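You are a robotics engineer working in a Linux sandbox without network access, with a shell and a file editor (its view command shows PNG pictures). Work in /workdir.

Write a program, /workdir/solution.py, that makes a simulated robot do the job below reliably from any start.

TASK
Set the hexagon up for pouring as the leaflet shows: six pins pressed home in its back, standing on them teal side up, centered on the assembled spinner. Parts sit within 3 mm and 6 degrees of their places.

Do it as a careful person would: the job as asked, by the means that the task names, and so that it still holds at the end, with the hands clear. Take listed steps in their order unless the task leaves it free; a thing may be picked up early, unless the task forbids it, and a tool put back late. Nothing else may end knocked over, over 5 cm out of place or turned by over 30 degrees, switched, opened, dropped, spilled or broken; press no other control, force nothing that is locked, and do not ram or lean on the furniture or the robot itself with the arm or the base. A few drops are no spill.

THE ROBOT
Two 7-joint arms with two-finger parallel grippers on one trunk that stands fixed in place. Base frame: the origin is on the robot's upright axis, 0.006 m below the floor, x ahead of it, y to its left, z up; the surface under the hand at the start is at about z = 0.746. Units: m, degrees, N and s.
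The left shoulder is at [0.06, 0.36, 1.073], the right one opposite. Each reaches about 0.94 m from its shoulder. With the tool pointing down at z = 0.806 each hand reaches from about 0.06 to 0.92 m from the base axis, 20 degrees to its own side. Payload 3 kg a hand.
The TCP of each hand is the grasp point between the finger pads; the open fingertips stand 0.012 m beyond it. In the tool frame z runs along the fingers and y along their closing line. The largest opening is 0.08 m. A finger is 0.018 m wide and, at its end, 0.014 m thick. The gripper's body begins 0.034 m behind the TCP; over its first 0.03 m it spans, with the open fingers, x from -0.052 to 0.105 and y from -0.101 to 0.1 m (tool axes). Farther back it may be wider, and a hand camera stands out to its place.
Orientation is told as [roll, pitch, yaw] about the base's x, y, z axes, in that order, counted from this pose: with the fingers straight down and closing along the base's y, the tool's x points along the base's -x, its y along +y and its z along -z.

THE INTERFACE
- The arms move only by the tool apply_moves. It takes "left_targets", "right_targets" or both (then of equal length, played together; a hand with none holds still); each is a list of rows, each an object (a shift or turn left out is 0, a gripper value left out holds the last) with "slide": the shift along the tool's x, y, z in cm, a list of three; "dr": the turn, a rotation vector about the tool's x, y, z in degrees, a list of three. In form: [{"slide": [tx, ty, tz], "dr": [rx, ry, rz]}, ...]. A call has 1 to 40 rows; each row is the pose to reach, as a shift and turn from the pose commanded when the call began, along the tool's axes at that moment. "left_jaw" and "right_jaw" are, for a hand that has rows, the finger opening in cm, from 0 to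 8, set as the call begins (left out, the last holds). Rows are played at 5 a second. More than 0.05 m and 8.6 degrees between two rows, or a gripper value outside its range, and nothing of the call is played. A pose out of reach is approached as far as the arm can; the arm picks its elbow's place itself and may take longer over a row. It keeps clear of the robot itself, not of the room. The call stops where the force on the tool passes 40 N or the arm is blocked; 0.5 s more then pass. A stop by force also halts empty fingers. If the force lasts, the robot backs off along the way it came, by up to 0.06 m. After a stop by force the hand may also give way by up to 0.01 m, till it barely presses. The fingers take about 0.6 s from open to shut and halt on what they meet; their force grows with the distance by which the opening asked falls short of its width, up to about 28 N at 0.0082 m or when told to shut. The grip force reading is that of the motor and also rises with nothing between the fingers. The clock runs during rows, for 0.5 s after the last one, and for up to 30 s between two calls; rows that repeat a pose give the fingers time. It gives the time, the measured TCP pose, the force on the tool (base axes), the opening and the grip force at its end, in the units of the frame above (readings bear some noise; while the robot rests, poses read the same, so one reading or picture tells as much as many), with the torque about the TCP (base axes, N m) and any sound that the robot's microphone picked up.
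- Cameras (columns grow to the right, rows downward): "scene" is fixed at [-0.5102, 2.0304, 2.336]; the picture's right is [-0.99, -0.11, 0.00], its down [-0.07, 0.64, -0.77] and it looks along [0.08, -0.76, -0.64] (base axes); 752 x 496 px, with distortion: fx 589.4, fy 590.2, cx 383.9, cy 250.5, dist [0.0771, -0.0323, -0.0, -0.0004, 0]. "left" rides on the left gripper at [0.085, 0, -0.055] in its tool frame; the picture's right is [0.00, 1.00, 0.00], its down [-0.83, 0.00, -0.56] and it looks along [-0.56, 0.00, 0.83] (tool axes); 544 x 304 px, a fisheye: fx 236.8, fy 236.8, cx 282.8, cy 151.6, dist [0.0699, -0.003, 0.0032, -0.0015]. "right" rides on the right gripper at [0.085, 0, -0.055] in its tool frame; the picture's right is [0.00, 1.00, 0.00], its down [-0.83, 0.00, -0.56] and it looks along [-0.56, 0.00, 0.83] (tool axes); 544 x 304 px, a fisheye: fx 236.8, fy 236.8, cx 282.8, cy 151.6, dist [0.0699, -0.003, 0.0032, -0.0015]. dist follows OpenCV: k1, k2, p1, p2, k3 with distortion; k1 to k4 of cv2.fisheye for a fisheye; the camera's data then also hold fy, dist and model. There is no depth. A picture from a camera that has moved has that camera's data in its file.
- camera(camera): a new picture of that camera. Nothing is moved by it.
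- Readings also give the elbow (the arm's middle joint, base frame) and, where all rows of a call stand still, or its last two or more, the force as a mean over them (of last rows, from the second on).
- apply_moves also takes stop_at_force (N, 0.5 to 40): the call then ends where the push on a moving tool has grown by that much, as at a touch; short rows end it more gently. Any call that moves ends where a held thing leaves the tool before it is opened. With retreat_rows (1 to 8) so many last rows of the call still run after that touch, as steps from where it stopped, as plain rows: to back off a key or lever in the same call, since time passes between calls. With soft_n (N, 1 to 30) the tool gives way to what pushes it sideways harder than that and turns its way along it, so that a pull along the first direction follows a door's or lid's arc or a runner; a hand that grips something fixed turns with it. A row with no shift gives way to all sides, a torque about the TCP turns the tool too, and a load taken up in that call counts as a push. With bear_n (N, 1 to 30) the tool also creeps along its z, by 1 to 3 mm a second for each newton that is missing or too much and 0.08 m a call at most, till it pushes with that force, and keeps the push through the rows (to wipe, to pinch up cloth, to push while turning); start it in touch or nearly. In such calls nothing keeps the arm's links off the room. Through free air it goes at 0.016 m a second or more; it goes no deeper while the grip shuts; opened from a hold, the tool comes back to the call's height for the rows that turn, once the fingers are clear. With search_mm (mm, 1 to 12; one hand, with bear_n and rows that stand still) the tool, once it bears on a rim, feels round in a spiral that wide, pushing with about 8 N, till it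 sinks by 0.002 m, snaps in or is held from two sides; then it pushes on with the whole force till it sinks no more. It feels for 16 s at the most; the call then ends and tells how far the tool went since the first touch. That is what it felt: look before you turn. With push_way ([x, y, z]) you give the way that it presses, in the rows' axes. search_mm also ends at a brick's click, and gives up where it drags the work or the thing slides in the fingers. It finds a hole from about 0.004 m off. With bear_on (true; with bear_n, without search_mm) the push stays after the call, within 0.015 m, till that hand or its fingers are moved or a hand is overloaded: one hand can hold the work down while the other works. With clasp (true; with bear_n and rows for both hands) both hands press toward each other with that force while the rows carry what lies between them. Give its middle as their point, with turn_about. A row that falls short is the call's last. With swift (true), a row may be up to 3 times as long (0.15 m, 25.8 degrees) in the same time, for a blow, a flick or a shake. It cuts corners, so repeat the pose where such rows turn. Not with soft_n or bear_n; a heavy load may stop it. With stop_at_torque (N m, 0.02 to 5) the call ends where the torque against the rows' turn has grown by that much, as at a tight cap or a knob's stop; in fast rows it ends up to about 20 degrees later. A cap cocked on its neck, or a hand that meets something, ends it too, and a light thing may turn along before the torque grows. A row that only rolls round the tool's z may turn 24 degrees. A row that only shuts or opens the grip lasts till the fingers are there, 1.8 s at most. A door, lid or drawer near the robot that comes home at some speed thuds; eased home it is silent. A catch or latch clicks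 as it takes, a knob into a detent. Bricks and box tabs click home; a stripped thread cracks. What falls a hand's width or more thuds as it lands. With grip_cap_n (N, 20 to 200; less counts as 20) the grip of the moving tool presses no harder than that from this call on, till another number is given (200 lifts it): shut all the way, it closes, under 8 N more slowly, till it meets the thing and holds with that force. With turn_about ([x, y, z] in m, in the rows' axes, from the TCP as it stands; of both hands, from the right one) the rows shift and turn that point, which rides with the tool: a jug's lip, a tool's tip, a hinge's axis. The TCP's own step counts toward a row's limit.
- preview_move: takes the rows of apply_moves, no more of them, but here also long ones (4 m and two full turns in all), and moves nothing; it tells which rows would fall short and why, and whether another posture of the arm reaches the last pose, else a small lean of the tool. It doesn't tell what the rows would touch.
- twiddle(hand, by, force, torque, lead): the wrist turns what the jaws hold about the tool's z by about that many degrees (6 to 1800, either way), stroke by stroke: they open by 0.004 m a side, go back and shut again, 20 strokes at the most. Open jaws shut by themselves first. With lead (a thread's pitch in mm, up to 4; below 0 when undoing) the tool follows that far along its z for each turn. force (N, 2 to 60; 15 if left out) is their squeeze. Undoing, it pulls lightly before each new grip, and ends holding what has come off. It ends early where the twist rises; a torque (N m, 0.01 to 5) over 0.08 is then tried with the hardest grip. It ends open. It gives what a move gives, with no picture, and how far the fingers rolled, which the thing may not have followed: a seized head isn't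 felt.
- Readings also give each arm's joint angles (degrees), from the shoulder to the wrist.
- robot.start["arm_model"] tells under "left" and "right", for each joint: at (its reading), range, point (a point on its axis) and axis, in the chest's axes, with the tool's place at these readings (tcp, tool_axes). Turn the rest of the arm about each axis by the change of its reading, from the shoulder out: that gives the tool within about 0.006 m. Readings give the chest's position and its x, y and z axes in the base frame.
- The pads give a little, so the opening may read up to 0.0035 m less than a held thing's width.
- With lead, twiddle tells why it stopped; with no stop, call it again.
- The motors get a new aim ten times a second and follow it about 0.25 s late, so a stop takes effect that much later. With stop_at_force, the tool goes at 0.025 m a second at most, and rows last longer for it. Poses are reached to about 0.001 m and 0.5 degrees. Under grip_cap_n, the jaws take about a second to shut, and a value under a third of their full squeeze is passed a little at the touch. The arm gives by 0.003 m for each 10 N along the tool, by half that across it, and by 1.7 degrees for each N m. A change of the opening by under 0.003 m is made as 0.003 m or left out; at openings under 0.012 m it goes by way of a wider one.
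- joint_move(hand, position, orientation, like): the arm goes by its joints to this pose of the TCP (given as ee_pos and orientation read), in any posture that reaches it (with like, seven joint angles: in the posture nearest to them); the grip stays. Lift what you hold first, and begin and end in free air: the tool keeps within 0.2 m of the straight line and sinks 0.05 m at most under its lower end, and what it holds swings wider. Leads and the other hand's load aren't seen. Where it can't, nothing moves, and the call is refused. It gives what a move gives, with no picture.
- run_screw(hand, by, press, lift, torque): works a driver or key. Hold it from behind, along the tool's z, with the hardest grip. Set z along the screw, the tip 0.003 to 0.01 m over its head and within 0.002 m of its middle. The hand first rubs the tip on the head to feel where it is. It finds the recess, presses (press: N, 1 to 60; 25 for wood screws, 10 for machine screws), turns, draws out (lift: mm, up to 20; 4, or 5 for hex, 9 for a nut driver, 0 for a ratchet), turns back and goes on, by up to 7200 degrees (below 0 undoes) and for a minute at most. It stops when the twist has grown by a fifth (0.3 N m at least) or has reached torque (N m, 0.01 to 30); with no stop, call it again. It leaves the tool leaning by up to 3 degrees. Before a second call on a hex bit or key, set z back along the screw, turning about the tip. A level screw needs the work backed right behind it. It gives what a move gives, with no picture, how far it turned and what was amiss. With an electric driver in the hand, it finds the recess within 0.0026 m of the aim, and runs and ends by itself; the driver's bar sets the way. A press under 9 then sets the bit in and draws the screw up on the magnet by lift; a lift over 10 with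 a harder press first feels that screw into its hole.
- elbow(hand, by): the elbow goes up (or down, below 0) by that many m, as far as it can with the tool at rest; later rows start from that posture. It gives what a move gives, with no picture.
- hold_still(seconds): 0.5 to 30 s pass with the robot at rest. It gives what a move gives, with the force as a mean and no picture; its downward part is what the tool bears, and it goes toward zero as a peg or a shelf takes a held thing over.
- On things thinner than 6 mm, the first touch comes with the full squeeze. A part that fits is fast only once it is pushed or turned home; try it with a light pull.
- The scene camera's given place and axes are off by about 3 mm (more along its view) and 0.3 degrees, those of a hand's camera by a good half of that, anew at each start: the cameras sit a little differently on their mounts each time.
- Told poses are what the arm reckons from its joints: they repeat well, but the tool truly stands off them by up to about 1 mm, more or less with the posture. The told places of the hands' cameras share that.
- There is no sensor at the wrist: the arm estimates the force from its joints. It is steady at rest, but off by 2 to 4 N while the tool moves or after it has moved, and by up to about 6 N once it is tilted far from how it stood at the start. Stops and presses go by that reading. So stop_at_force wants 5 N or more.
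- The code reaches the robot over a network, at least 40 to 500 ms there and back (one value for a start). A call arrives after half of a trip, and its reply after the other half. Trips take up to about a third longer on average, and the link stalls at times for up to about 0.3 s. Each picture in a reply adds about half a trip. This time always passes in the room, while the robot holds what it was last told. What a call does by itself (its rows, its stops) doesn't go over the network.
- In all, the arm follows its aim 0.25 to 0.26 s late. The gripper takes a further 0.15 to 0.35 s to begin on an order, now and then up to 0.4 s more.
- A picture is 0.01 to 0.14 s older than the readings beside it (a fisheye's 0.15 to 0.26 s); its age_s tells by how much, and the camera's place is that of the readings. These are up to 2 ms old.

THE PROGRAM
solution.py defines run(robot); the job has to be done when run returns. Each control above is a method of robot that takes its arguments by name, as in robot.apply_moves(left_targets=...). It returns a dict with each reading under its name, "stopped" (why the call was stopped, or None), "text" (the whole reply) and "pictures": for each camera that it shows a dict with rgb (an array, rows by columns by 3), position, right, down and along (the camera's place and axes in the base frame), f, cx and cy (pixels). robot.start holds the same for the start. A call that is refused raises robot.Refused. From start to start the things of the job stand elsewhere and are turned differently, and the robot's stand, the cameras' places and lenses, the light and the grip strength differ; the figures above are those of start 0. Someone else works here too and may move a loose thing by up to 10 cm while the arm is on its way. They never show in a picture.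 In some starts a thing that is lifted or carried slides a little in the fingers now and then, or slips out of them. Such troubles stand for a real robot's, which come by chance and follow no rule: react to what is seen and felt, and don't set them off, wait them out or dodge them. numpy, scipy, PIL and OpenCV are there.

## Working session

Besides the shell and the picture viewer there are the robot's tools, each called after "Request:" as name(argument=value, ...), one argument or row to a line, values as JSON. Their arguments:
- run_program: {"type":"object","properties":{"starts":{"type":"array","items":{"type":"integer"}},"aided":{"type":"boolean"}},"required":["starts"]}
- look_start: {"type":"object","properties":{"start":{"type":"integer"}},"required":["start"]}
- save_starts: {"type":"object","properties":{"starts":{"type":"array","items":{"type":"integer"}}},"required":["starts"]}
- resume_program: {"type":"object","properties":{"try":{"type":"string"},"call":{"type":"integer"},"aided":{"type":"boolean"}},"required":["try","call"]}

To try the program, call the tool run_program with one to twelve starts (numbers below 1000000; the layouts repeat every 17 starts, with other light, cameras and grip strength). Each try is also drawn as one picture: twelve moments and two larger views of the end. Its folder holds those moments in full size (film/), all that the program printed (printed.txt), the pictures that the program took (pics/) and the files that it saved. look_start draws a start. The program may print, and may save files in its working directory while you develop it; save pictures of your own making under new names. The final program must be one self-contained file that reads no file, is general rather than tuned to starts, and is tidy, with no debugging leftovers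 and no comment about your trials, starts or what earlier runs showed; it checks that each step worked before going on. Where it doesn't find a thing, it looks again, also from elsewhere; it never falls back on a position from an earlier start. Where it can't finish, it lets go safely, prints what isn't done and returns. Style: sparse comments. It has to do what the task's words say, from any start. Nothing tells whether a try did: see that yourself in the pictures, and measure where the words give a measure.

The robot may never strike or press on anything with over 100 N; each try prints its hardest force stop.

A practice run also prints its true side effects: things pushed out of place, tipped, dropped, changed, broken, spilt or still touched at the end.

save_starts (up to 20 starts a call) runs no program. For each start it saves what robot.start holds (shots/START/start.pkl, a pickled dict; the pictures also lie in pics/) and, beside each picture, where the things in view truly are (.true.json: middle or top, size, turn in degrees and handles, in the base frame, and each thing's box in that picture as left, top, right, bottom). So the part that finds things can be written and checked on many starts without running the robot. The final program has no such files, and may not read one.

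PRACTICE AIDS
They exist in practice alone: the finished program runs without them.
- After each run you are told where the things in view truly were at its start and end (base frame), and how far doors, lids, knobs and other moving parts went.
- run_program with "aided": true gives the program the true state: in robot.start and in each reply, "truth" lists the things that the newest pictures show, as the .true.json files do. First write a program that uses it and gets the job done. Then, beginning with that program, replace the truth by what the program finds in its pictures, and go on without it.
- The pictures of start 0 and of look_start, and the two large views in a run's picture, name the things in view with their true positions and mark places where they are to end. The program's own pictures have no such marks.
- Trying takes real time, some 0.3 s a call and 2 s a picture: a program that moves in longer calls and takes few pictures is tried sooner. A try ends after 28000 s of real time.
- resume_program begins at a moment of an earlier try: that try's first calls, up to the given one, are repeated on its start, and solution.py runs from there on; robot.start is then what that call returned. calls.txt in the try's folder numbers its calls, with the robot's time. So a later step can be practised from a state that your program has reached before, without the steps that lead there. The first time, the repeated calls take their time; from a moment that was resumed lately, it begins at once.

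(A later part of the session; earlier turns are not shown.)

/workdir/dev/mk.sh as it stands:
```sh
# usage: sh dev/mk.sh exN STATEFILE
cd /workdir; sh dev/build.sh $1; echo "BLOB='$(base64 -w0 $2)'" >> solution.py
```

```bash
cd /workdir && ls && ls runs | tail -20 && wc -l src/*.py && cat src/a_geom.py src/b_rig.py
```

```text
__pycache__
dev
m.png
m2.png
pics
runs
shots
solution.py
src
start0
truth.py
020_start0
020_start18
020_start24
021_start24
022_start18
023_start18
024_start18
025_start18
026_start35
026_start36
026_start37
027_start0
028_start34
028_start38
028_start39
028_start40
028_start41
028_start42
029_start34
030_start34
  218 src/a_geom.py
  183 src/b_rig.py
  180 src/c_kit.py
  161 src/d_pins.py
  346 src/e_bench.py
  417 src/f_pins.py
  152 src/g_spinner.py
  267 src/h_stand.py
   30 src/i_run.py
 1954 total
"""Pins into the hexagon's back, spinner put together, hexagon turned over and centred on it."""
from contextlib import suppress

import cv2
import numpy as np
from scipy.optimize import least_squares
from scipy.spatial.transform import Rotation

MM = 0.001
ORIGIN, UP = np.zeros(3), np.array([0.0, 0.0, 1.0])
DOWNWARD = np.diag([-1.0, 1.0, -1.0])
HANDS = ("left", "right")


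class Trouble(Exception):
    """A step did not work."""


# ---------------------------------------------------------------- geometry

def vec(*v):
    return np.array(v, float)


def norm(v):
    return float(np.linalg.norm(v))


def unit(v):
    v = np.asarray(v, float)
    return v / (np.linalg.norm(v, axis=-1, keepdims=True) + 1e-12)


def heading(deg):
    a = np.radians(deg)
    return np.stack([np.cos(a), np.sin(a), 0 * a], -1)


def bearing(v):
    return float(np.degrees(np.arctan2(v[1], v[0])))


def wrap(deg, period=360.0):
    return (deg + period / 2) % period - period / 2


def at_height(p, z):
    return vec(p[0], p[1], z)


def apart(p, q):
    return norm(np.asarray(p)[:2] - np.asarray(q)[:2])


def turn(axis, deg):
    return Rotation.from_rotvec(unit(axis) * np.radians(deg)).as_matrix()


def rpy(roll, pitch, yaw):
    return Rotation.from_euler("xyz", [roll, pitch, yaw], degrees=True).as_matrix() @ DOWNWARD


def down(yaw):
    return rpy(0, 0, yaw)


def axes(z, x):
    z = unit(z)
    x = unit(x - z * (z @ x))
    return np.column_stack([x, np.cross(z, x), z])


def angle_between(A, B):
    return float(np.degrees(Rotation.from_matrix(A.T @ B).magnitude()))


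def levelling(n):
    """The smallest turn that stands n upright."""
    return turn(np.cross(n, UP), np.degrees(np.arccos(np.clip(n[2], -1, 1))))


def tilt_of(n):
    return float(np.degrees(np.arccos(np.clip(abs(unit(n)[2]), 0, 1))))


# ---------------------------------------------------------------- cameras

class View:
    """A fisheye picture with its place; the columns of R are right, down and along."""

    def __init__(self, picture, mount):
        self.rgb = picture["rgb"].astype(np.float32)
        self.grey = self.rgb.mean(2)
        soft = cv2.GaussianBlur(self.rgb, (0, 0), 0.6) + 6
        self.red = np.log(soft[..., 0] / soft[..., 1])
        self.rosy = cv2.erode(self.red - 0.6 * np.log(soft[..., 1] / soft[..., 2]), np.ones((3, 3), np.uint8))
        self.teal = soft[..., 0] < 0.6 * soft[..., 2]
        self.f = vec(picture["f"], picture["fy"])
        self.c = vec(picture["cx"], picture["cy"])
        self.k = np.asarray(picture["dist"], float)
        told = np.column_stack([picture[k] for k in ("right", "down", "along")])
        self.told = vec(*picture["position"]), Rotation.from_matrix(told).as_matrix()
        self.blind = np.zeros(self.rgb.shape[:2], bool)
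        self.remount(mount)

    def remount(self, mount):
        p, R = self.told
        self.p, self.R = p + R @ mount[:3], R @ Rotation.from_rotvec(mount[3:]).as_matrix()

    def _stretch(self, t):
        t2 = t * t
        return 1 + t2 * (self.k[0] + t2 * (self.k[1] + t2 * (self.k[2] + t2 * self.k[3])))

    def project(self, P):
        q = (np.asarray(P) - self.p) @ self.R
        r = np.hypot(q[..., 0], q[..., 1]) + 1e-12
        t = np.minimum(np.arctan2(r, q[..., 2]), 1.45)
        return self.c + self.f * q[..., :2] * (t * self._stretch(t) / r)[..., None]

    def rays(self, uv):
        q = (np.asarray(uv, float) - self.c) / self.f
        r = np.linalg.norm(q, axis=-1) + 1e-12
        t = r.copy()
        for _ in range(8):
            t = r / self._stretch(t)
        return np.concatenate([q * (np.sin(t) / r)[..., None], np.cos(t)[..., None]], -1) @ self.R.T

    def on_plane(self, uv, z):
        d = self.rays(uv)
        return self.p + d * ((z - self.p[2]) / np.minimum(d[..., 2], -1e-3))[..., None]

    def sees(self, uv, margin=2):
        h, w = self.blind.shape
        u, v = uv[..., 0], uv[..., 1]
        inside = (u > margin) & (u < w - 1 - margin) & (v > margin) & (v < h - 1 - margin)
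        inside &= np.linalg.norm((uv - self.c) / self.f, axis=-1) < 1.12
        return inside & ~self.blind[np.clip(v, 0, h - 1).astype(int), np.clip(u, 0, w - 1).astype(int)]


def sample(image, uv):
    uv = uv.astype(np.float32)
    return cv2.remap(image, uv[..., 0], uv[..., 1], cv2.INTER_LINEAR, borderMode=cv2.BORDER_REPLICATE)


def segment(a, b, n):
    """Points on an edge, and points a little farther along it."""
    a, b = np.asarray(a, float), np.asarray(b, float)
    P = a + np.outer((np.arange(n) + 0.5) / n, b - a)
    return P, P + (b - a) * 1e-3


def joined(parts):
    return np.concatenate([p for p, _ in parts]), np.concatenate([q for _, q in parts])


def any_edge(view, line):
    profile = sample(view.rgb, line)
    return np.linalg.norm(profile[:, 6:-2] + profile[:, 5:-3] - profile[:, 3:-5] - profile[:, 2:-6], axis=2)


def brighter_outside(view, line):
    profile = sample(view.grey, line)
    return profile[:, 6:-2] + profile[:, 5:-3] - profile[:, 3:-5] - profile[:, 2:-6]


def dark_line(view, line):
    profile = cv2.blur(sample(view.grey, line), (3, 1))
    return 2 * (np.minimum(profile[:, 8:], profile[:, :-8]) - profile[:, 4:-4])


def find_edges(view, uv, ahead, reach, response):
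    """The nearest strong edges across a drawn outline: their places, normals and strengths."""
    t = unit(ahead - uv)
    n = np.stack([t[:, 1], -t[:, 0]], 1)
    s = np.arange(-reach - 3, reach + 3.01, 0.5)
    line = uv[:, None] + s[None, :, None] * n[:, None]
    g = sum(response(view, line + k * t[:, None]) for k in (-1, 0, 1)) / 3
    s = s[4:-4]
    i = np.argmax((g * np.exp(-0.5 * (s / (1.2 * reach)) ** 2))[:, 2:-2], 1) + 2
    rows = np.arange(len(i))
    i = np.clip(i + (g[rows, i + 1] > g[rows, i]) - (g[rows, i - 1] > g[rows, i]), 1, len(s) - 2)
    a, b, c = g[rows, i - 1], g[rows, i], g[rows, i + 1]
    offset = s[i] + 0.5 * np.clip(0.5 * (a - c) / np.minimum(a - 2 * b + c, -1e-6), -1, 1)
    seen = view.sees(uv + reach * n) & view.sees(uv - reach * n)
    return uv + offset[:, None] * n, n, np.where(seen, b, np.nan)


def fit_edges(views, model, x0, sigma, reaches, response=any_edge):
    """Fits model(x, view), edges in space, to the pictures; sigma is the doubt in x0.

    Returns x and the share of the visible edges that were met.
    """
    x0, sigma = np.asarray(x0, float), np.asarray(sigma, float)
    y = np.zeros(len(x0))
    share = 0.0
    for reach in reaches:
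        found = [find_edges(v, *[v.project(P) for P in model(x0 + y * sigma, v)], reach, response) for v in views]
        strength = np.concatenate([s for _, _, s in found])
        good = np.nan_to_num(strength) > 6
        if good.sum() < 8:
            return x0, 0.0

        def misses(y):
            parts = []
            for v, (e, n, _) in zip(views, found):
                P = model(x0 + y * sigma, v)[0]
                parts.append(((v.project(P) - e) * n).sum(1))
            return np.concatenate(parts)[good]

        r = misses(y)
        J = np.column_stack([(misses(y + 1e-3 * d) - r) / 1e-3 for d in np.eye(len(y))])
        dy = np.zeros(len(y))
        for scale in (0.6, 0.4, 0.25, 0.15, 0.15):
            w = 1 / (1 + ((r + J @ dy) / max(scale * reach, 0.4)) ** 2)
            dy = -np.linalg.solve(J.T @ (J * w[:, None]) + np.eye(len(y)), J.T @ (w * r) + y)
        y = y + dy
        share = float((np.abs(misses(y)) < 0.9).sum() / (~np.isnan(strength)).sum())
    return x0 + y * sigma, share


# ---------------------------------------------------------------- the robot

SHOULDER = {"left": vec(0.06, 0.36, 1.073), "right": vec(0.06, -0.36, 1.073)}
SIDE = {"left": 1, "right": -1}
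CAMERA_AT = vec(0.085, 0, -0.055)
CAMERA_PITCH = 34.25
EASY_POSTURE = [-20, -26, -9, 148, -5, 58, -27]


def other(hand):
    return HANDS[hand == "left"]


def nearer_hand(p):
    return HANDS[int(p[1] < -0.08)]


def swing_and_yaw(R):
    """Splits an orientation into a lean (a rotation vector) and a turn about the upright."""
    axis = np.cross(-UP, R[:, 2])
    swing = unit(axis) * np.arctan2(norm(axis), -R[2, 2])
    return swing, bearing(-(Rotation.from_rotvec(-swing).as_matrix() @ R)[:, 0])


def wrist_turn(hand, p, R):
    """How far the last joint is from the middle of its range."""
    wrist = p - 0.2 * R[:, 2]
    return wrap(swing_and_yaw(R)[1] - bearing(wrist - SHOULDER[hand]) + 45 * SIDE[hand])


def wrist_turns(hand, poses):
    return np.abs([wrist_turn(hand, *pose) for pose in poses])


def eye(target, distance, yaw, slant):
    """The hand's pose that shows target well clear of the fingers, seen slant degrees off the upright."""
    R = rpy(0, CAMERA_PITCH - 10 - slant, yaw)
    sight = heading(yaw) * np.sin(np.radians(slant)) - UP * np.cos(np.radians(slant))
    return target - distance * sight - R @ CAMERA_AT, R


def span(hand, p, R):
    """From the shoulder to the wrist: the arm is folded at 0.21 m and stretched at 0.72 m."""
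    d = p - 0.207 * R[:, 2] - SHOULDER[hand]
    return norm(d - 0.088 * unit(d - R[:, 2] * (d @ R[:, 2])))


def in_reach(hand, p, R):
    return 0.19 < span(hand, p, R) < 0.705 and abs(wrist_turn(hand, p, R)) < 155


def eased(hand, p, R):
    """The nearest place at that height where the arm is neither folded nor stretched."""
    s = span(hand, p, R)
    return p + (np.clip(s, 0.27, 0.68) - s) * unit(at_height(p - SHOULDER[hand], 0))


def hand_pieces(opening):
    """The fingers and the gripper's body as convex pieces, in the tool's frame."""
    def slab(z, x, y0, y1, side):
        return [(sx * x * MM, side * (opening / 2 + y * MM), z * MM) for sx in (-1, 1) for y in (y0, y1)]

    pieces = []
    for side in (-1, 1):
        pieces.append(slab(12, 9, 0, 12, side) + slab(-3, 9, 0, 15, side))
        pieces.append(slab(-3, 9.5, 2, 15, side) + slab(-34, 11, 9, 27, side))
    return [np.array(p) for p in pieces]


def cover(view, pieces, pose, mask, margin=0):
    p, R = pose
    for piece in pieces:
        between = (piece[:, None] + piece[None]).reshape(-1, 3) / 2
        hull = cv2.convexHull(np.round(view.project(p + between @ R.T)).astype(np.int32))
        cv2.fillConvexPoly(mask, hull, 1)
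        if margin:
            cv2.polylines(mask, [hull], True, 1, 2 * margin + 1)


def mask_fingers(view):
    mask = np.zeros(view.blind.shape, np.uint8)
    body = [np.array([(x, y + dy, z) for x in (-0.024, 0.024) for dy in (0, 0.02) for z in (-0.034, -0.045)])
            for y in np.arange(-0.1, 0.09, 0.02)]
    cover(view, hand_pieces(view.opening) + body, view.tool, mask, 2)
    view.blind = mask > 0


class Rig:
    """Moves the arms to poses in the base frame and takes pictures."""

    def __init__(self, robot):
        self.robot = robot
        self.reply = robot.start
        self.aim = {h: self.pose(h) for h in HANDS}
        self.mount = {h: np.zeros(6) for h in HANDS}
        self.snaps = 0

    def pose(self, hand):
        return vec(*self.reply[hand + "_ee_pos"]), rpy(*self.reply[hand + "_orientation"])

    def opening(self, hand):
        return float(self.reply[hand + "_opening"])

    def force(self, hand):
        return vec(*self.reply[hand + "_wrist_force"])

    def heard(self, sound):
        return sum(line.count(sound) for line in self.reply["text"].splitlines() if line.startswith("heard"))

    def rows(self, hand, poses):
        p0, R0 = self.aim[hand]
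        rows, last = [], np.zeros(3)
        for p, R in poses:
            short = Rotation.from_matrix(R0.T @ R).as_rotvec(degrees=True)
            last = min((short, short - 360 * unit(short)), key=lambda dr: norm(dr - last))
            rows.append({"slide": (100 * (p - p0) @ R0).tolist(), "dr": last.tolist()})
        return rows

    def play(self, paths, jaws=None, **options):
        """Plays paths of poses; returns why it was stopped, or None."""
        count = max(len(path) for path in paths.values())
        paths = {h: path + path[-1:] * (count - len(path)) for h, path in paths.items()}
        for first in range(0, count, 40):
            part = {h: path[first:first + 40] for h, path in paths.items()}
            call = {h + "_targets": self.rows(h, path) for h, path in part.items()}
            call.update({h + "_jaw": 100 * float(j) for h, j in (jaws or {}).items() if j is not None})
            self.reply = self.robot.apply_moves(**call, **options)
            self.snaps += self.heard("snap") - self.heard("pop")
            stopped = self.reply["stopped"] or ("out of reach" if "out of reach" in self.reply["text"] else None)
            self.aim.update({h: self.pose(h) if "bear_n" in options else path[-1] for h, path in part.items()})
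            if stopped:
                self.aim = {h: self.pose(h) for h in HANDS}
                return stopped
        return None

    def line(self, hand, p=None, R=None, step=0.04, start=None, about=ORIGIN):
        """Poses that take the tool's point about along a straight line; the wrist turns the way that it can."""
        p0, R0 = start or self.aim[hand]
        p, R = p0 if p is None else np.asarray(p, float), R0 if R is None else R
        (s0, y0), (s1, y1) = swing_and_yaw(R0), swing_and_yaw(R)
        spin = wrap(y1 - y0)
        if abs(spin) > 20:
            spin += 360 * round((wrist_turn(hand, p, R) - wrist_turn(hand, p0, R0) - spin) / 360)
        a, b = p0 + R0 @ about, p + R @ about
        count = max(norm(b - a) / step, (abs(spin) + np.degrees(norm(s1 - s0))) / min(7, 300 * step))
        count = int(np.ceil(count + 1e-6))
        weights = np.r_[0.4, np.ones(count - 1), 0.6] if count > 1 else np.ones(1)
        ts = np.cumsum(weights) / weights.sum()
        turns = [Rotation.from_rotvec(s0 + t * (s1 - s0)).as_matrix() @ down(y0 + t * spin) for t in ts]
        return [(a + t * (b - a) - Q @ about, Q) for t, Q in zip(ts, turns)]

    def route(self, hand, poses, step=0.04, about=ORIGIN):
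        path = [self.aim[hand]]
        for p, R in poses:
            path += self.line(hand, p, R, step, path[-1], about)
        return path[1:]

    def move(self, hand, p=None, R=None, step=0.04, jaw=None, rest=1, **options):
        path = self.line(hand, p, R, step)
        return self.play({hand: path + path[-1:] * rest}, {hand: jaw}, **options)

    def unwind(self, hand, p):
        """Takes an arm to p, pointing down, with its shoulder in the middle of its range."""
        try:
            self.reply = self.robot.joint_move(hand=hand, position=p.tolist(), orientation=[0, 0, 0], like=EASY_POSTURE)
        except self.robot.Refused:
            return
        self.aim[hand] = self.pose(hand)

    def wound_up(self, hand):
        return np.abs(vec(*self.reply[hand + "_joint angles"]) - EASY_POSTURE).max() > 15

    def grip(self, hand, opening, rows=5):
        self.play({hand: [self.aim[hand]] * rows}, {hand: opening})
        return self.opening(hand)

    def look(self, hand):
        view = View(self.robot.camera(camera=hand)["pictures"][hand], self.mount[hand])
        view.hand, view.tool, view.opening = hand, self.pose(hand), self.opening(hand)
        mask_fingers(view)
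        return view
```

```bash
cd /workdir && cat dev/build.sh dev/go.sh dev/lg.sh dev/rec.py dev/ed.py
```

```text
cd /workdir; cat src/*.py dev/rec.py dev/$1.py > solution.py; python3 -m pyflakes solution.py 2>/dev/null; python3 -m py_compile solution.py
# usage: sh dev/go.sh STATEFILE FIRSTSTEP MAXCALLS "PLAN"
sh /workdir/dev/mk.sh ex19 $1; echo "FIRST=$2; MAXCALLS=$3; PLAN=${4:-dict()}" >> /workdir/solution.py
# usage: sh dev/lg.sh RUN [from [to]]
grep -v "^ \|changed by as much\|  hole \[" /workdir/runs/$1/log.txt | awk -v a=${2:-0} -v b=${3:-9999} '{n=substr($1,2)+0; if ($1 !~ /^\[/ || (n>=a && n<=b)) print}' | sed 's/array//g; s/  */ /g' | cut -c1-170


import pickle as _pickle, traceback as _tb, builtins as _b
class Recorder:
    def __init__(s, robot):
        s._r=robot; s.start=robot.start; s.Refused=robot.Refused; s.n=0; s.t=0; s.truth=robot.start.get('truth',[]); s.f=open('rec.pkl','wb'); s._dump('start',{},robot.start)
    def _dump(s,name,kw,r):
        if isinstance(r,dict):
            r=dict(r)
            if r.get('pictures'): r['pictures']={c:{**p,'rgb':cv2.imencode('.png',p['rgb'])[1]} for c,p in r['pictures'].items()} if name in('camera','start') else None
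        _pickle.dump((name,kw,r),s.f); s.f.flush()
    def __getattr__(s,name):
        def call(**kw):
            s.n+=1
            if s.n>LIMIT: raise RuntimeError('call limit')
            try: r=s._slip(kw) if name=='apply_moves' else getattr(s._r,name)(**kw)
            except s.Refused as e:
                s._dump(name,kw,'REFUSED '+str(e)); log('REFUSED',name,e); raise
            s._dump(name,kw,r); s.t=r.get('time',s.t)
            if name=='camera': s.truth=r.get('truth',[])
            if r.get('stopped'): log('   stopped:',r['stopped'][:150])
            for l in r['text'].split('\n'):
                if name!='camera' and ('heard' in l or 'out of reach' in l) and l.strip()!='heard: snap': log('   text:',l[:200])
            return r
        return call
    def _slip(s,kw):
        for h in list(DUE):
            T=kw.get(h+'_targets')
            if kw.get(h+'_jaw',0)>1.15: del DUE[h]
            elif T and len(T)>2 and 'stop_at_force' not in kw and max(norm(T[-1]['slide']),norm(T[-1]['dr']))>1:
                if DUE[h]<=len(T):
                    k=max(1,DUE.pop(h)); r=s._r.apply_moves(**{h+'_targets':T[:k]}); log('INJECTED SLIP',h,r[h+'_ee_pos'],r[h+'_orientation'])
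                    s._r.apply_moves(**{h+'_targets':[{}]*4,h+'_jaw':100*r[h+'_opening']+(4 if abs(rpy(*r[h+'_orientation'])[2,2])<0.4 else 1.4)})
                    if abs(rpy(*r[h+'_orientation'])[2,2])<0.4: s._r.apply_moves(**{h+'_targets':[{'slide':[0,0,-2]}]*2})
                    r=s._r.apply_moves(**{h+'_targets':[{}]*4,h+'_jaw':0}); r['stopped']='the held thing left the tool'; return r
                DUE[h]-=len(T)
        return s._r.apply_moves(**kw)
    def tr(s,name,near=None,say=True):
        L=[t for t in s.truth if t['name'].endswith(name) and 'centre' in t]
        if near is not None: L.sort(key=lambda t:np.linalg.norm(np.array(t['centre'])-near))
        if L:
            if say: log('   TRUTH',name,L[0]['centre'],L[0].get('yaw'),L[0].get('tilt'),L[0].get('foot_top_z'))
            return L[0]
_logf=open('log.txt','w') if __name__!='__offline__' else None
REC=None
LIMIT=800
np.set_printoptions(suppress=True,linewidth=200,precision=4)
DUE={}
def SLIP(hand): return None
def log(*a):
    if a and isinstance(a[0],str) and a[0]=='gripped':
        n=SLIP(a[1])
        if n: DUE[a[1]]=n
    _b.print('[%d %.0fs]'%(REC.n,REC.t) if REC else '',*a,file=_logf,flush=True)
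def checkpoint(bench,tag):
    d={k:v for k,v in bench.__dict__.items() if k not in('rig','parts','pins','held')}; d['snaps']=bench.rig.snaps
    d['parts']={n:([k for k,s in SHAPES.items() if s is p.shape][0],p.p,p.R,p.scale) for n,p in bench.parts.items()}
    d['pins']=[(p.c,p.n,p.scale,p.miss) for p in bench.pins]; d['mount']=bench.rig.mount; d['call']=REC.n
    d['at']=np.r_[bench.rig.pose('left')[0],bench.rig.pose('right')[0],REC.t]
    _pickle.dump(d,open('state_%s.pkl'%tag,'wb')); log('CHECKPOINT',tag)
def restore(bench,blob):
    import base64; d=_pickle.loads(base64.b64decode(blob))
    bench.rig.mount=d.pop('mount'); bench.rig.snaps=d.pop('snaps',6); bench.parts={n:Part(SHAPES[v[0]],*v[1:]) for n,v in d.pop('parts').items()}; bench.pins=[Pin(*p) for p in d.pop('pins')]
    bench.__dict__.update(d)
SNAP=False
def snap(tag):
    if not SNAP: return
    REC.camera(camera='left'); T=list(REC.truth); REC.camera(camera='scene'); T=max(T,REC.truth,key=lambda T:sum(t['name'].endswith(('pin','panel')) for t in T))
    P=[t for t in T if t['name'].endswith('panel')]; Q=[t for t in T if t['name'].endswith('platter')]
    log('SNAP',tag,[(t['centre'],t['yaw'],t['tilt']) for t in P+Q],
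        ' '.join('%.0f/%s'%(1000*norm(np.array(t['centre'])-P[0]['centre']),t['tilt']) for t in T if t['name'].endswith('pin')) if P else '')
def sub(f,a,b):
    f='/workdir/src/'+f; s=open(f).read(); assert s.count(a)==1,(f,a,s.count(a)); open(f,'w').write(s.replace(a,b))
def between(f,a,b,new):
    f='/workdir/src/'+f; s=open(f).read(); i=s.index(a); j=s.index(b,i) if b else len(s); open(f,'w').write(s[:i]+new+s[j:])
```

```bash
cd /workdir && cat src/c_kit.py src/d_pins.py
```

```text
# ---------------------------------------------------------------- finding the parts
# Sizes are in mm for a kit of scale 1.

APOTHEM, BORDER, RECESS, RECESS_DEEP, THICK, HOLES, STILT = 85.0, 77.8, 60.0, 12.0, 16.3, 83.4, 15.6
PLATTER_R, PLATTER_WALL, PLATTER_RIM, PLATTER_FLOOR = 111.0, 4.0, 7.0, 19.0
FOOT_R, FOOT_RIM, SPINDLE_TOP = 66.8, 6.5, 41.0
DISC_R, DISC_TOP, KNOB_R, KNOB = 57.5, 24.7, 13.3, 17.0
BOARD_HALF, BOARD_THICK = vec(426, 164.5, 0), 8.0
RACK_AT, RACK_HALF = vec(256.8, -121.3, 11.6), vec(116.6, 11.7, 0)
PEG_AT, LEAFLET_FROM, CLOTH_FROM = vec(-149, -101, 21), 188.0, -445.0


def ring(r, n, c=ORIGIN):
    a = np.arange(n) * 360 / n
    return c + r * heading(a), c + r * heading(a - 0.1)


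def polygon(corners, n, trim=0.06):
    following = np.roll(corners, -1, 0)
    return joined([segment(a + trim * (b - a), b - trim * (b - a), n) for a, b in zip(corners, following)])


def hexagon(apothem):
    return apothem / np.cos(np.pi / 6) * heading(60 * np.arange(6))


def rectangle(half, c=ORIGIN):
    return c + half * np.array([(1, 1, 0), (-1, 1, 0), (-1, -1, 0), (1, -1, 0)])


class Shape:
    """Edges in a level plane, so high over the board; plain points have no edge near them."""

    def __init__(self, edges, level, yaws=(0,), plain=(), response=any_edge):
        self.edges, self.level, self.yaws, self.response = joined(edges), level, yaws, response
        self.plain = np.concatenate([p for p, _ in plain]) if plain else np.zeros((0, 3))


SHAPES = {
    "platter": Shape([ring(75.5, 60), ring(91, 60)], PLATTER_FLOOR, plain=[ring(r, 16) for r in (30, 45, 60)],
                     response=dark_line),
    "hexagon": Shape([polygon(hexagon(a), 10) for a in (APOTHEM, BORDER, RECESS)], THICK, range(0, 60, 5),
                     [ring(r, 12) for r in (20, 40)]),
    "face": Shape([polygon(hexagon(APOTHEM), 14)], THICK + STILT, range(0, 60, 5), [ring(r, 16) for r in (20, 45, 70)]),
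    "rim": Shape([ring(PLATTER_R, 90)[::-1]], PLATTER_FLOOR + PLATTER_RIM, response=brighter_outside),
    "foot": Shape([ring(FOOT_R, 72)], FOOT_RIM, plain=[ring(r, 20) for r in (42, 54)]),
    "disc": Shape([ring(DISC_R, 72)], DISC_TOP, plain=[ring(r, 20) for r in (36, 46)]),
    "board": Shape([polygon(rectangle(BOARD_HALF), 30, 0.02), polygon(rectangle(RACK_HALF, RACK_AT), 12)], 0,
                   np.arange(-125, -55, 1.0)),
}


class Part:
    """A shape at a place; share tells how much of its visible edges the pictures bore out."""

    def __init__(self, shape, p, R, scale, share=0.0):
        self.shape, self.p, self.R, self.scale, self.share = shape, np.asarray(p, float), R, scale, share

    def at(self, mm):
        return self.p + np.asarray(mm) @ self.R.T * MM * self.scale

    def local(self, P):
        return (np.asarray(P) - self.p) @ self.R / (MM * self.scale)

    def edges(self):
        return self.at(self.shape.edges[0]), self.at(self.shape.edges[1])

    def in_tool(self, pose):
        return Part(self.shape, (self.p - pose[0]) @ pose[1], pose[1].T @ self.R, self.scale, self.share)

    def in_room(self, pose):
        return Part(self.shape, pose[0] + pose[1] @ self.p, pose[1] @ self.R, self.scale, self.share)

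    def turned(self, S, about):
        return Part(self.shape, about + S @ (self.p - about), S @ self.R, self.scale)

    def varied(self, x):
        return Part(self.shape, self.p + x[:3], Rotation.from_rotvec(x[3:6], degrees=True).as_matrix() @ self.R,
                    self.scale + x[6])

    def fitted(self, views, reaches=(5, 3, 2, 2), rise=0.5, tilt=0.05, scale=0.002):
        """The part where the pictures show it; the doubts are in mm, degrees and parts of 1."""
        x, share = fit_edges(views, lambda x, view: self.varied(x).edges(), np.zeros(7),
                             [10 * MM, 10 * MM, rise * MM, tilt, tilt, 4, scale], reaches, self.shape.response)
        part = self.varied(x)
        part.share = share
        return part


class Plan:
    """Pictures laid out on a level plane, as the strengths of edges in eight directions."""
    CELL, LOW, HIGH = 2 * MM, vec(0.2, -0.72), vec(1.0, 0.8)

    def __init__(self, views, z):
        self.z = z
        grid = np.stack(np.meshgrid(*map(np.arange, self.LOW, self.HIGH, [self.CELL] * 2), z, indexing="ij"), -1)[:, :, 0]
        self.xy, total, weight = grid[..., :2], 0, 1e-6
        for view in views:
            uv = view.project(grid)
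            image = np.log(sample(view.rgb, uv) + 20)
            gx, gy = cv2.Sobel(image, -1, 0, 1), cv2.Sobel(image, -1, 1, 0)
            xx, xy, yy = [cv2.transform(a * b, np.ones((1, 3))) for a, b in ((gx, gx), (gx, gy), (gy, gy))]
            g = np.sqrt(np.abs([c * c * xx + 2 * c * s * xy + s * s * yy for c, s, _ in heading(np.arange(8) * 22.5).tolist()]))
            w = view.sees(uv, 4) * (0.3 / np.linalg.norm(grid - view.p, axis=2).astype(np.float32)) ** 6
            total, weight = total + w * np.tanh(np.maximum(g - 1.5 * np.roll(g, 4, 0), 0) / 0.6), weight + w
        self.seen = (weight > 2e-3).astype(np.float32)
        self.edges = [cv2.dilate(e * self.seen, np.ones((3, 3), np.uint8)) for e in total / weight]

    def mean(self, maps, points, ways):
        cells = np.round(points[:, :2] / self.CELL).astype(int)
        pad, (h, w) = np.abs(cells).max(), self.seen.shape
        maps, seen = [np.pad(m, pad) for m in maps], np.pad(self.seen, pad)
        total = sum(maps[way][i:i + h, j:j + w] for (i, j), way in zip(cells + pad, ways))
        return total / np.maximum(sum(seen[i:i + h, j:j + w] for i, j in cells + pad), 0.7 * len(cells))

    def search(self, shape, scale, taken=()):
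        """The best place for a shape outside the taken circles, with its score as the share."""
        bias = np.zeros_like(self.seen)
        if len(shape.plain):
            bias -= self.mean([np.max(self.edges, 0)], shape.plain * MM * scale, [0] * len(shape.plain))
        for c, r in taken:
            bias[np.linalg.norm(self.xy - c[:2], axis=2) < r] = -9
        found = []
        for yaw in shape.yaws:
            P, Q = (points[::2] for points in Part(shape, ORIGIN, turn(UP, yaw), scale).edges())
            ways = np.round(np.arctan2(*(Q - P)[:, 1::-1].T) * 8 / np.pi + 4).astype(int) % 8
            score = self.mean(self.edges, P, ways) + bias
            best = np.unravel_index(score.argmax(), score.shape)
            found.append(Part(shape, vec(*self.xy[best], self.z), turn(UP, yaw), scale, float(score[best])))
        return max(found, key=lambda part: part.share)


def pad_edges(opening):
    """The black pads' outline as the hand's camera sees it, in the tool's frame."""
    x, y, back, tip = 9.6, 9.2, -4.6, 9.3
    edges = [((x, y, back + 2), (x, y, tip - 2)), ((x, 7, tip), (x, 2, tip)), ((-x, 2, back), (-x, 7, back)),
             ((3 - x, y, back), (x - 2, y, back)), ((-x, 0.7, back + 5), (-x, 0.7, back + 1))]
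    edges = np.array(edges) * MM + vec(0, opening / 2, 0)
    return joined([segment(b, a, 6) for a, b in edges] + [segment(a, b, 6) for a, b in edges * vec(1, -1, 1)])


def seat_camera(views, mount):
    """Shifts the camera's mount until the open pads are drawn where the pictures show them."""
    def model(shift, view):
        view.remount(np.r_[shift, mount[3:]])
        return tuple(view.tool[0] + P @ view.tool[1].T for P in pad_edges(view.opening))

    def contrast(shift):
        uv, ahead = (views[0].project(P) for P in model(shift, views[0]))
        n = unit(ahead - uv)[:, ::-1] * vec(2, -2)
        outside, inside = np.log(sample(views[0].grey, np.stack([uv + n, uv - n])) + 15)
        return np.minimum(outside - inside, 0.7).sum()

    blinds = [v.blind for v in views]
    for v in views:
        v.blind = np.zeros_like(v.blind)
    guess = max(np.mgrid[-6:7, -6:7, -9:10:3].reshape(3, -1).T * MM, key=contrast)
    shift, share = fit_edges(views, model, guess, [10 * MM] * 3, (3, 2, 2), brighter_outside)
    for v, blind in zip(views, blinds):
        v.blind = blind
    return shift if share > 0.5 else mount[:3]


def calibrate(views, part):
    """Finds how a camera sits on its hand, along with the place and size of the part that it shows."""
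    def seen_with(x, view):
        view.remount(np.r_[mount[:3], x[7:]])
        return part.varied(x).edges()

    mount, x = np.zeros(6), np.zeros(10)
    sigma = [10 * MM] * 3 + [0.2, 0.2, 3, 0.05] + [0.003] * 3
    for reaches in ((9, 7, 5, 3), (3, 2), (2, 2)):
        mount[:3] = seat_camera(views, mount)
        x, share = fit_edges(views, seen_with, x, sigma, reaches, part.shape.response)
        mount[3:] = x[7:]
    part = part.varied(x)
    part.share = share
    return mount, part


# ---------------------------------------------------------------- finding pins

HEAD, NEEDLE, PIN_R = 16.0, 8.0, 7.0
PIN_PROFILE = [(0.2, 5.8), (1.2, 6.1), (3.2, 6.1), (4.4, 4.0), (11.7, 4.0), (14.9, 6.4), (15.8, 6.4)]


def distance_table(profile):
    """Signed distance to the head's surface, over the length from its top (-20 to 36) and the radius."""
    grid = np.stack(np.meshgrid(np.arange(-20, 36, 0.1), np.arange(0, 30, 0.1)), -1)
    points = np.array([(0, 0)] + profile + [(profile[-1][0], 0)], float)
    gap = np.inf
        t = np.clip((grid - a) @ (b - a) / norm(b - a) ** 2, 0, 1)
        gap = np.minimum(gap, np.linalg.norm(grid - a - t[..., None] * (b - a), axis=-1))
    inside = grid[..., 1] < np.interp(grid[..., 0], *np.array(profile).T, left=0, right=0)
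    return np.where(inside, -gap, gap).astype(np.float32)


PIN_TABLE = distance_table(PIN_PROFILE)


class Pin:
    """c is the middle of the head and n points along the needle; miss is None until it is measured."""

    def __init__(self, c, n, scale, miss=0.0):
        self.c, self.n, self.scale, self.miss = np.asarray(c, float), unit(n), scale, miss

    def at(self, mm):
        """The point on the axis so far from the head's top."""
        return self.c + self.n * (mm - HEAD / 2) * MM * self.scale

    def extremes(self):
        """Points round both flanges, and the needle's tip."""
        rim = heading(np.arange(0, 360, 30)) @ axes(self.n, vec(0.6, 0.8, 0.1)).T * PIN_R * MM * self.scale
        return np.vstack([self.at(0) + rim, self.at(HEAD) + rim, self.at(HEAD + NEEDLE)])

    def outline(self):
        """Upright cylinders that hold the pin: middle, radius in mm and top."""
        if self.miss is None:
            return [(self.c, 20, self.c[2] + 0.012)]
        top = self.extremes()[:, 2].max()
        return [(self.at(4), 8, top), (self.at(12), 8, top), (self.at(21), 3, top)]

    def silhouette(self, origin, rays, soft, bloat=0.0):
        w = (origin + rays * (rays @ (self.c - origin))[:, None] - self.c) / (MM * self.scale)
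        t = np.arange(-10.5, 10.6, 0.7)
        a = (w @ self.n)[:, None] + (rays @ self.n)[:, None] * t
        r = np.sqrt(np.maximum((w * w).sum(1)[:, None] + t * t - a * a, 0))
        gap = sample(PIN_TABLE, np.stack([a + HEAD / 2 + 20, r], -1) * 10).min(1)
        return 0.5 - 0.5 * np.tanh((gap - bloat) / soft)


def red_above_ground(view, size):
    """How much redder a picture is than the ground around things of up to size pixels."""
    disc = cv2.getStructuringElement(cv2.MORPH_ELLIPSE, (int(size) | 1,) * 2)
    return view.red - cv2.morphologyEx(cv2.blur(view.red, (3, 3)), cv2.MORPH_OPEN, disc)


def red_spots(view, z):
    """Rays to the pin-sized red spots of a picture, for pins at about the height z."""
    lift = red_above_ground(view, np.clip(22 * MM * view.f[0] / (view.p[2] - z), 11, 51))
    count, labels, stats, middles = cv2.connectedComponentsWithStats(((lift > 0.22) & ~view.blind).astype(np.uint8))
    spots = []
    for i in range(1, count):
        place = view.on_plane(middles[i], z)
        area = stats[i, 4] * (norm(place - view.p) / view.f[0] / MM) ** 2
        if 50 < area < 900 and stats[i, 4] > 8 and view.sees(middles[i], 4) and norm(place - view.p) < 0.7 \
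                and lift[labels == i].max() > 0.33 and np.median(view.rgb[labels == i, 0]) > 25:
            spots.append(place)
    return spots


class Patch:
    """The part of a picture around a pin, as rays and how red each is from 0 to 1."""

    def __init__(self, view, c, radius=15 * MM):
        pixel = norm(c - view.p) / view.f[0]
        reach = int(radius / pixel)
        uv = np.mgrid[-reach:reach + 1, -reach:reach + 1].reshape(2, -1).T
        uv = uv[(np.linalg.norm(uv, axis=1) <= reach) & (uv.sum(1) % 2 == 0)] + np.round(view.project(c)).astype(int)
        self.uv = uv[view.sees(uv, 0)]
        red = view.red[self.uv[:, 1], self.uv[:, 0]] if len(self.uv) > 50 else np.zeros(len(self.uv))
        self.shows_pin = len(red) > 50 and np.percentile(red, 95) - np.percentile(red, 35) > 0.3
        if self.shows_pin:
            middle = (np.percentile(red, 95) + np.percentile(red, 35)) / 2
            ground, pin = np.percentile(red[red < middle], 70), np.percentile(red[red > middle], 35)
            # A shiny face is pale, but still rosier than wood or grey.
            rosy = view.rosy[self.uv[:, 1], self.uv[:, 0]]
            rosy = (rosy - max(np.percentile(rosy[red <= ground], 80), -0.05) - 0.12) / 0.12
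            self.share = np.clip(np.maximum((red - ground) / (pin - ground), rosy), 0, 1)
        self.origin, self.rays, self.soft = view.p, view.rays(self.uv), 1.1 * pixel / MM

    def middle(self):
        return unit(self.share ** 2 @ self.rays)

    def errors(self, pin, bloat=0.0):
        return pin.silhouette(self.origin, self.rays, self.soft, bloat) - self.share


def refine_pin(patches, pin, sigma, rounds=8):
    """Fits a pin to its red silhouettes; sigma holds the doubts in its place (x, y, z) and in its direction."""
    side = unit(np.cross(pin.n, UP + vec(1e-3, 2e-3, 0)))
    sigma = np.r_[sigma, 0.2]

    def varied(y):
        x = y * sigma
        return Pin(pin.c + x[:3], pin.n + x[3] * side + x[4] * np.cross(side, pin.n), pin.scale), x[5]

    def errors(y):
        return np.concatenate([p.errors(*varied(y)) for p in patches])

    y = np.zeros(6)
    steps = vec(0.1 * MM, 0.1 * MM, 0.1 * MM, 0.015, 0.015, 0.1) / sigma
    for _ in range(rounds):
        r = errors(y)
        J = np.column_stack([(errors(y + d) - r) / d.sum() for d in np.diag(steps)])
        w = 6 / (1 + (r / 0.5) ** 2)
        dy = np.linalg.solve(J.T @ (J * w[:, None]) + np.eye(6), J.T @ (w * r) + y)
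        y -= dy
        if np.abs(dy / steps).max() < 0.3:
            break
    best = varied(y)[0]
    best.miss = float((errors(y) ** 2).sum() / sum(p.share.sum() for p in patches))
    return best


def needle_shows(views, pin):
    """How much less red it is where the needle would be than beside it."""
    total = 0.0
    for view in views:
        along = np.array([pin.at(a) for a in np.arange(HEAD + 1, HEAD + NEEDLE - 1.5, 0.5)])
        side = unit(np.cross(pin.n, pin.c - view.p)) * 2 * MM
        red = sample(view.red, view.project(np.stack([along, along + side, along - side])))
        total += np.clip(np.minimum(red[1], red[2]) - red[0], -0.1, 0.3).mean()
    return total / len(views)


def crossing(origins, rays, near, weight=0.02):
    """The point nearest to some lines, drawn a little toward near."""
    across = [np.eye(3) - np.outer(d, d) for d in rays]
    return np.linalg.solve(sum(across) + weight ** 2 * np.eye(3),
                           sum(A @ o for A, o in zip(across, origins)) + weight ** 2 * near)


def find_pin(views, near, scale):
    """The pin near a point, however it lies, from pictures taken from different places."""
    c = near
    for radius in (20 * MM, 15 * MM, 15 * MM):
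        patches = [Patch(v, c, radius) for v in views]
        if not all(p.shows_pin for p in patches):
            return None
        c = crossing([p.origin for p in patches], [p.middle() for p in patches], c)
    ways = [UP, -UP] + [heading(a) + UP * rise for rise in (0, 0.8, -0.8) for a in range(0, 360, 40 if rise else 20)]
    ways.sort(key=lambda n: sum((p.errors(Pin(c, n, scale)) ** 2).sum() for p in patches))
    sigma = [3 * MM] * 3 + [0.5] * 2
    fits = [refine_pin(patches, Pin(c, n, scale), sigma, 5) for n in ways[:3]]
    best = min(fits, key=lambda pin: pin.miss)
    fits = [refine_pin(patches, Pin(best.c, sign * best.n, scale), sigma) for sign in (1, -1)]
    return min(fits, key=lambda pin: pin.miss - 0.3 * needle_shows(views, pin))
```

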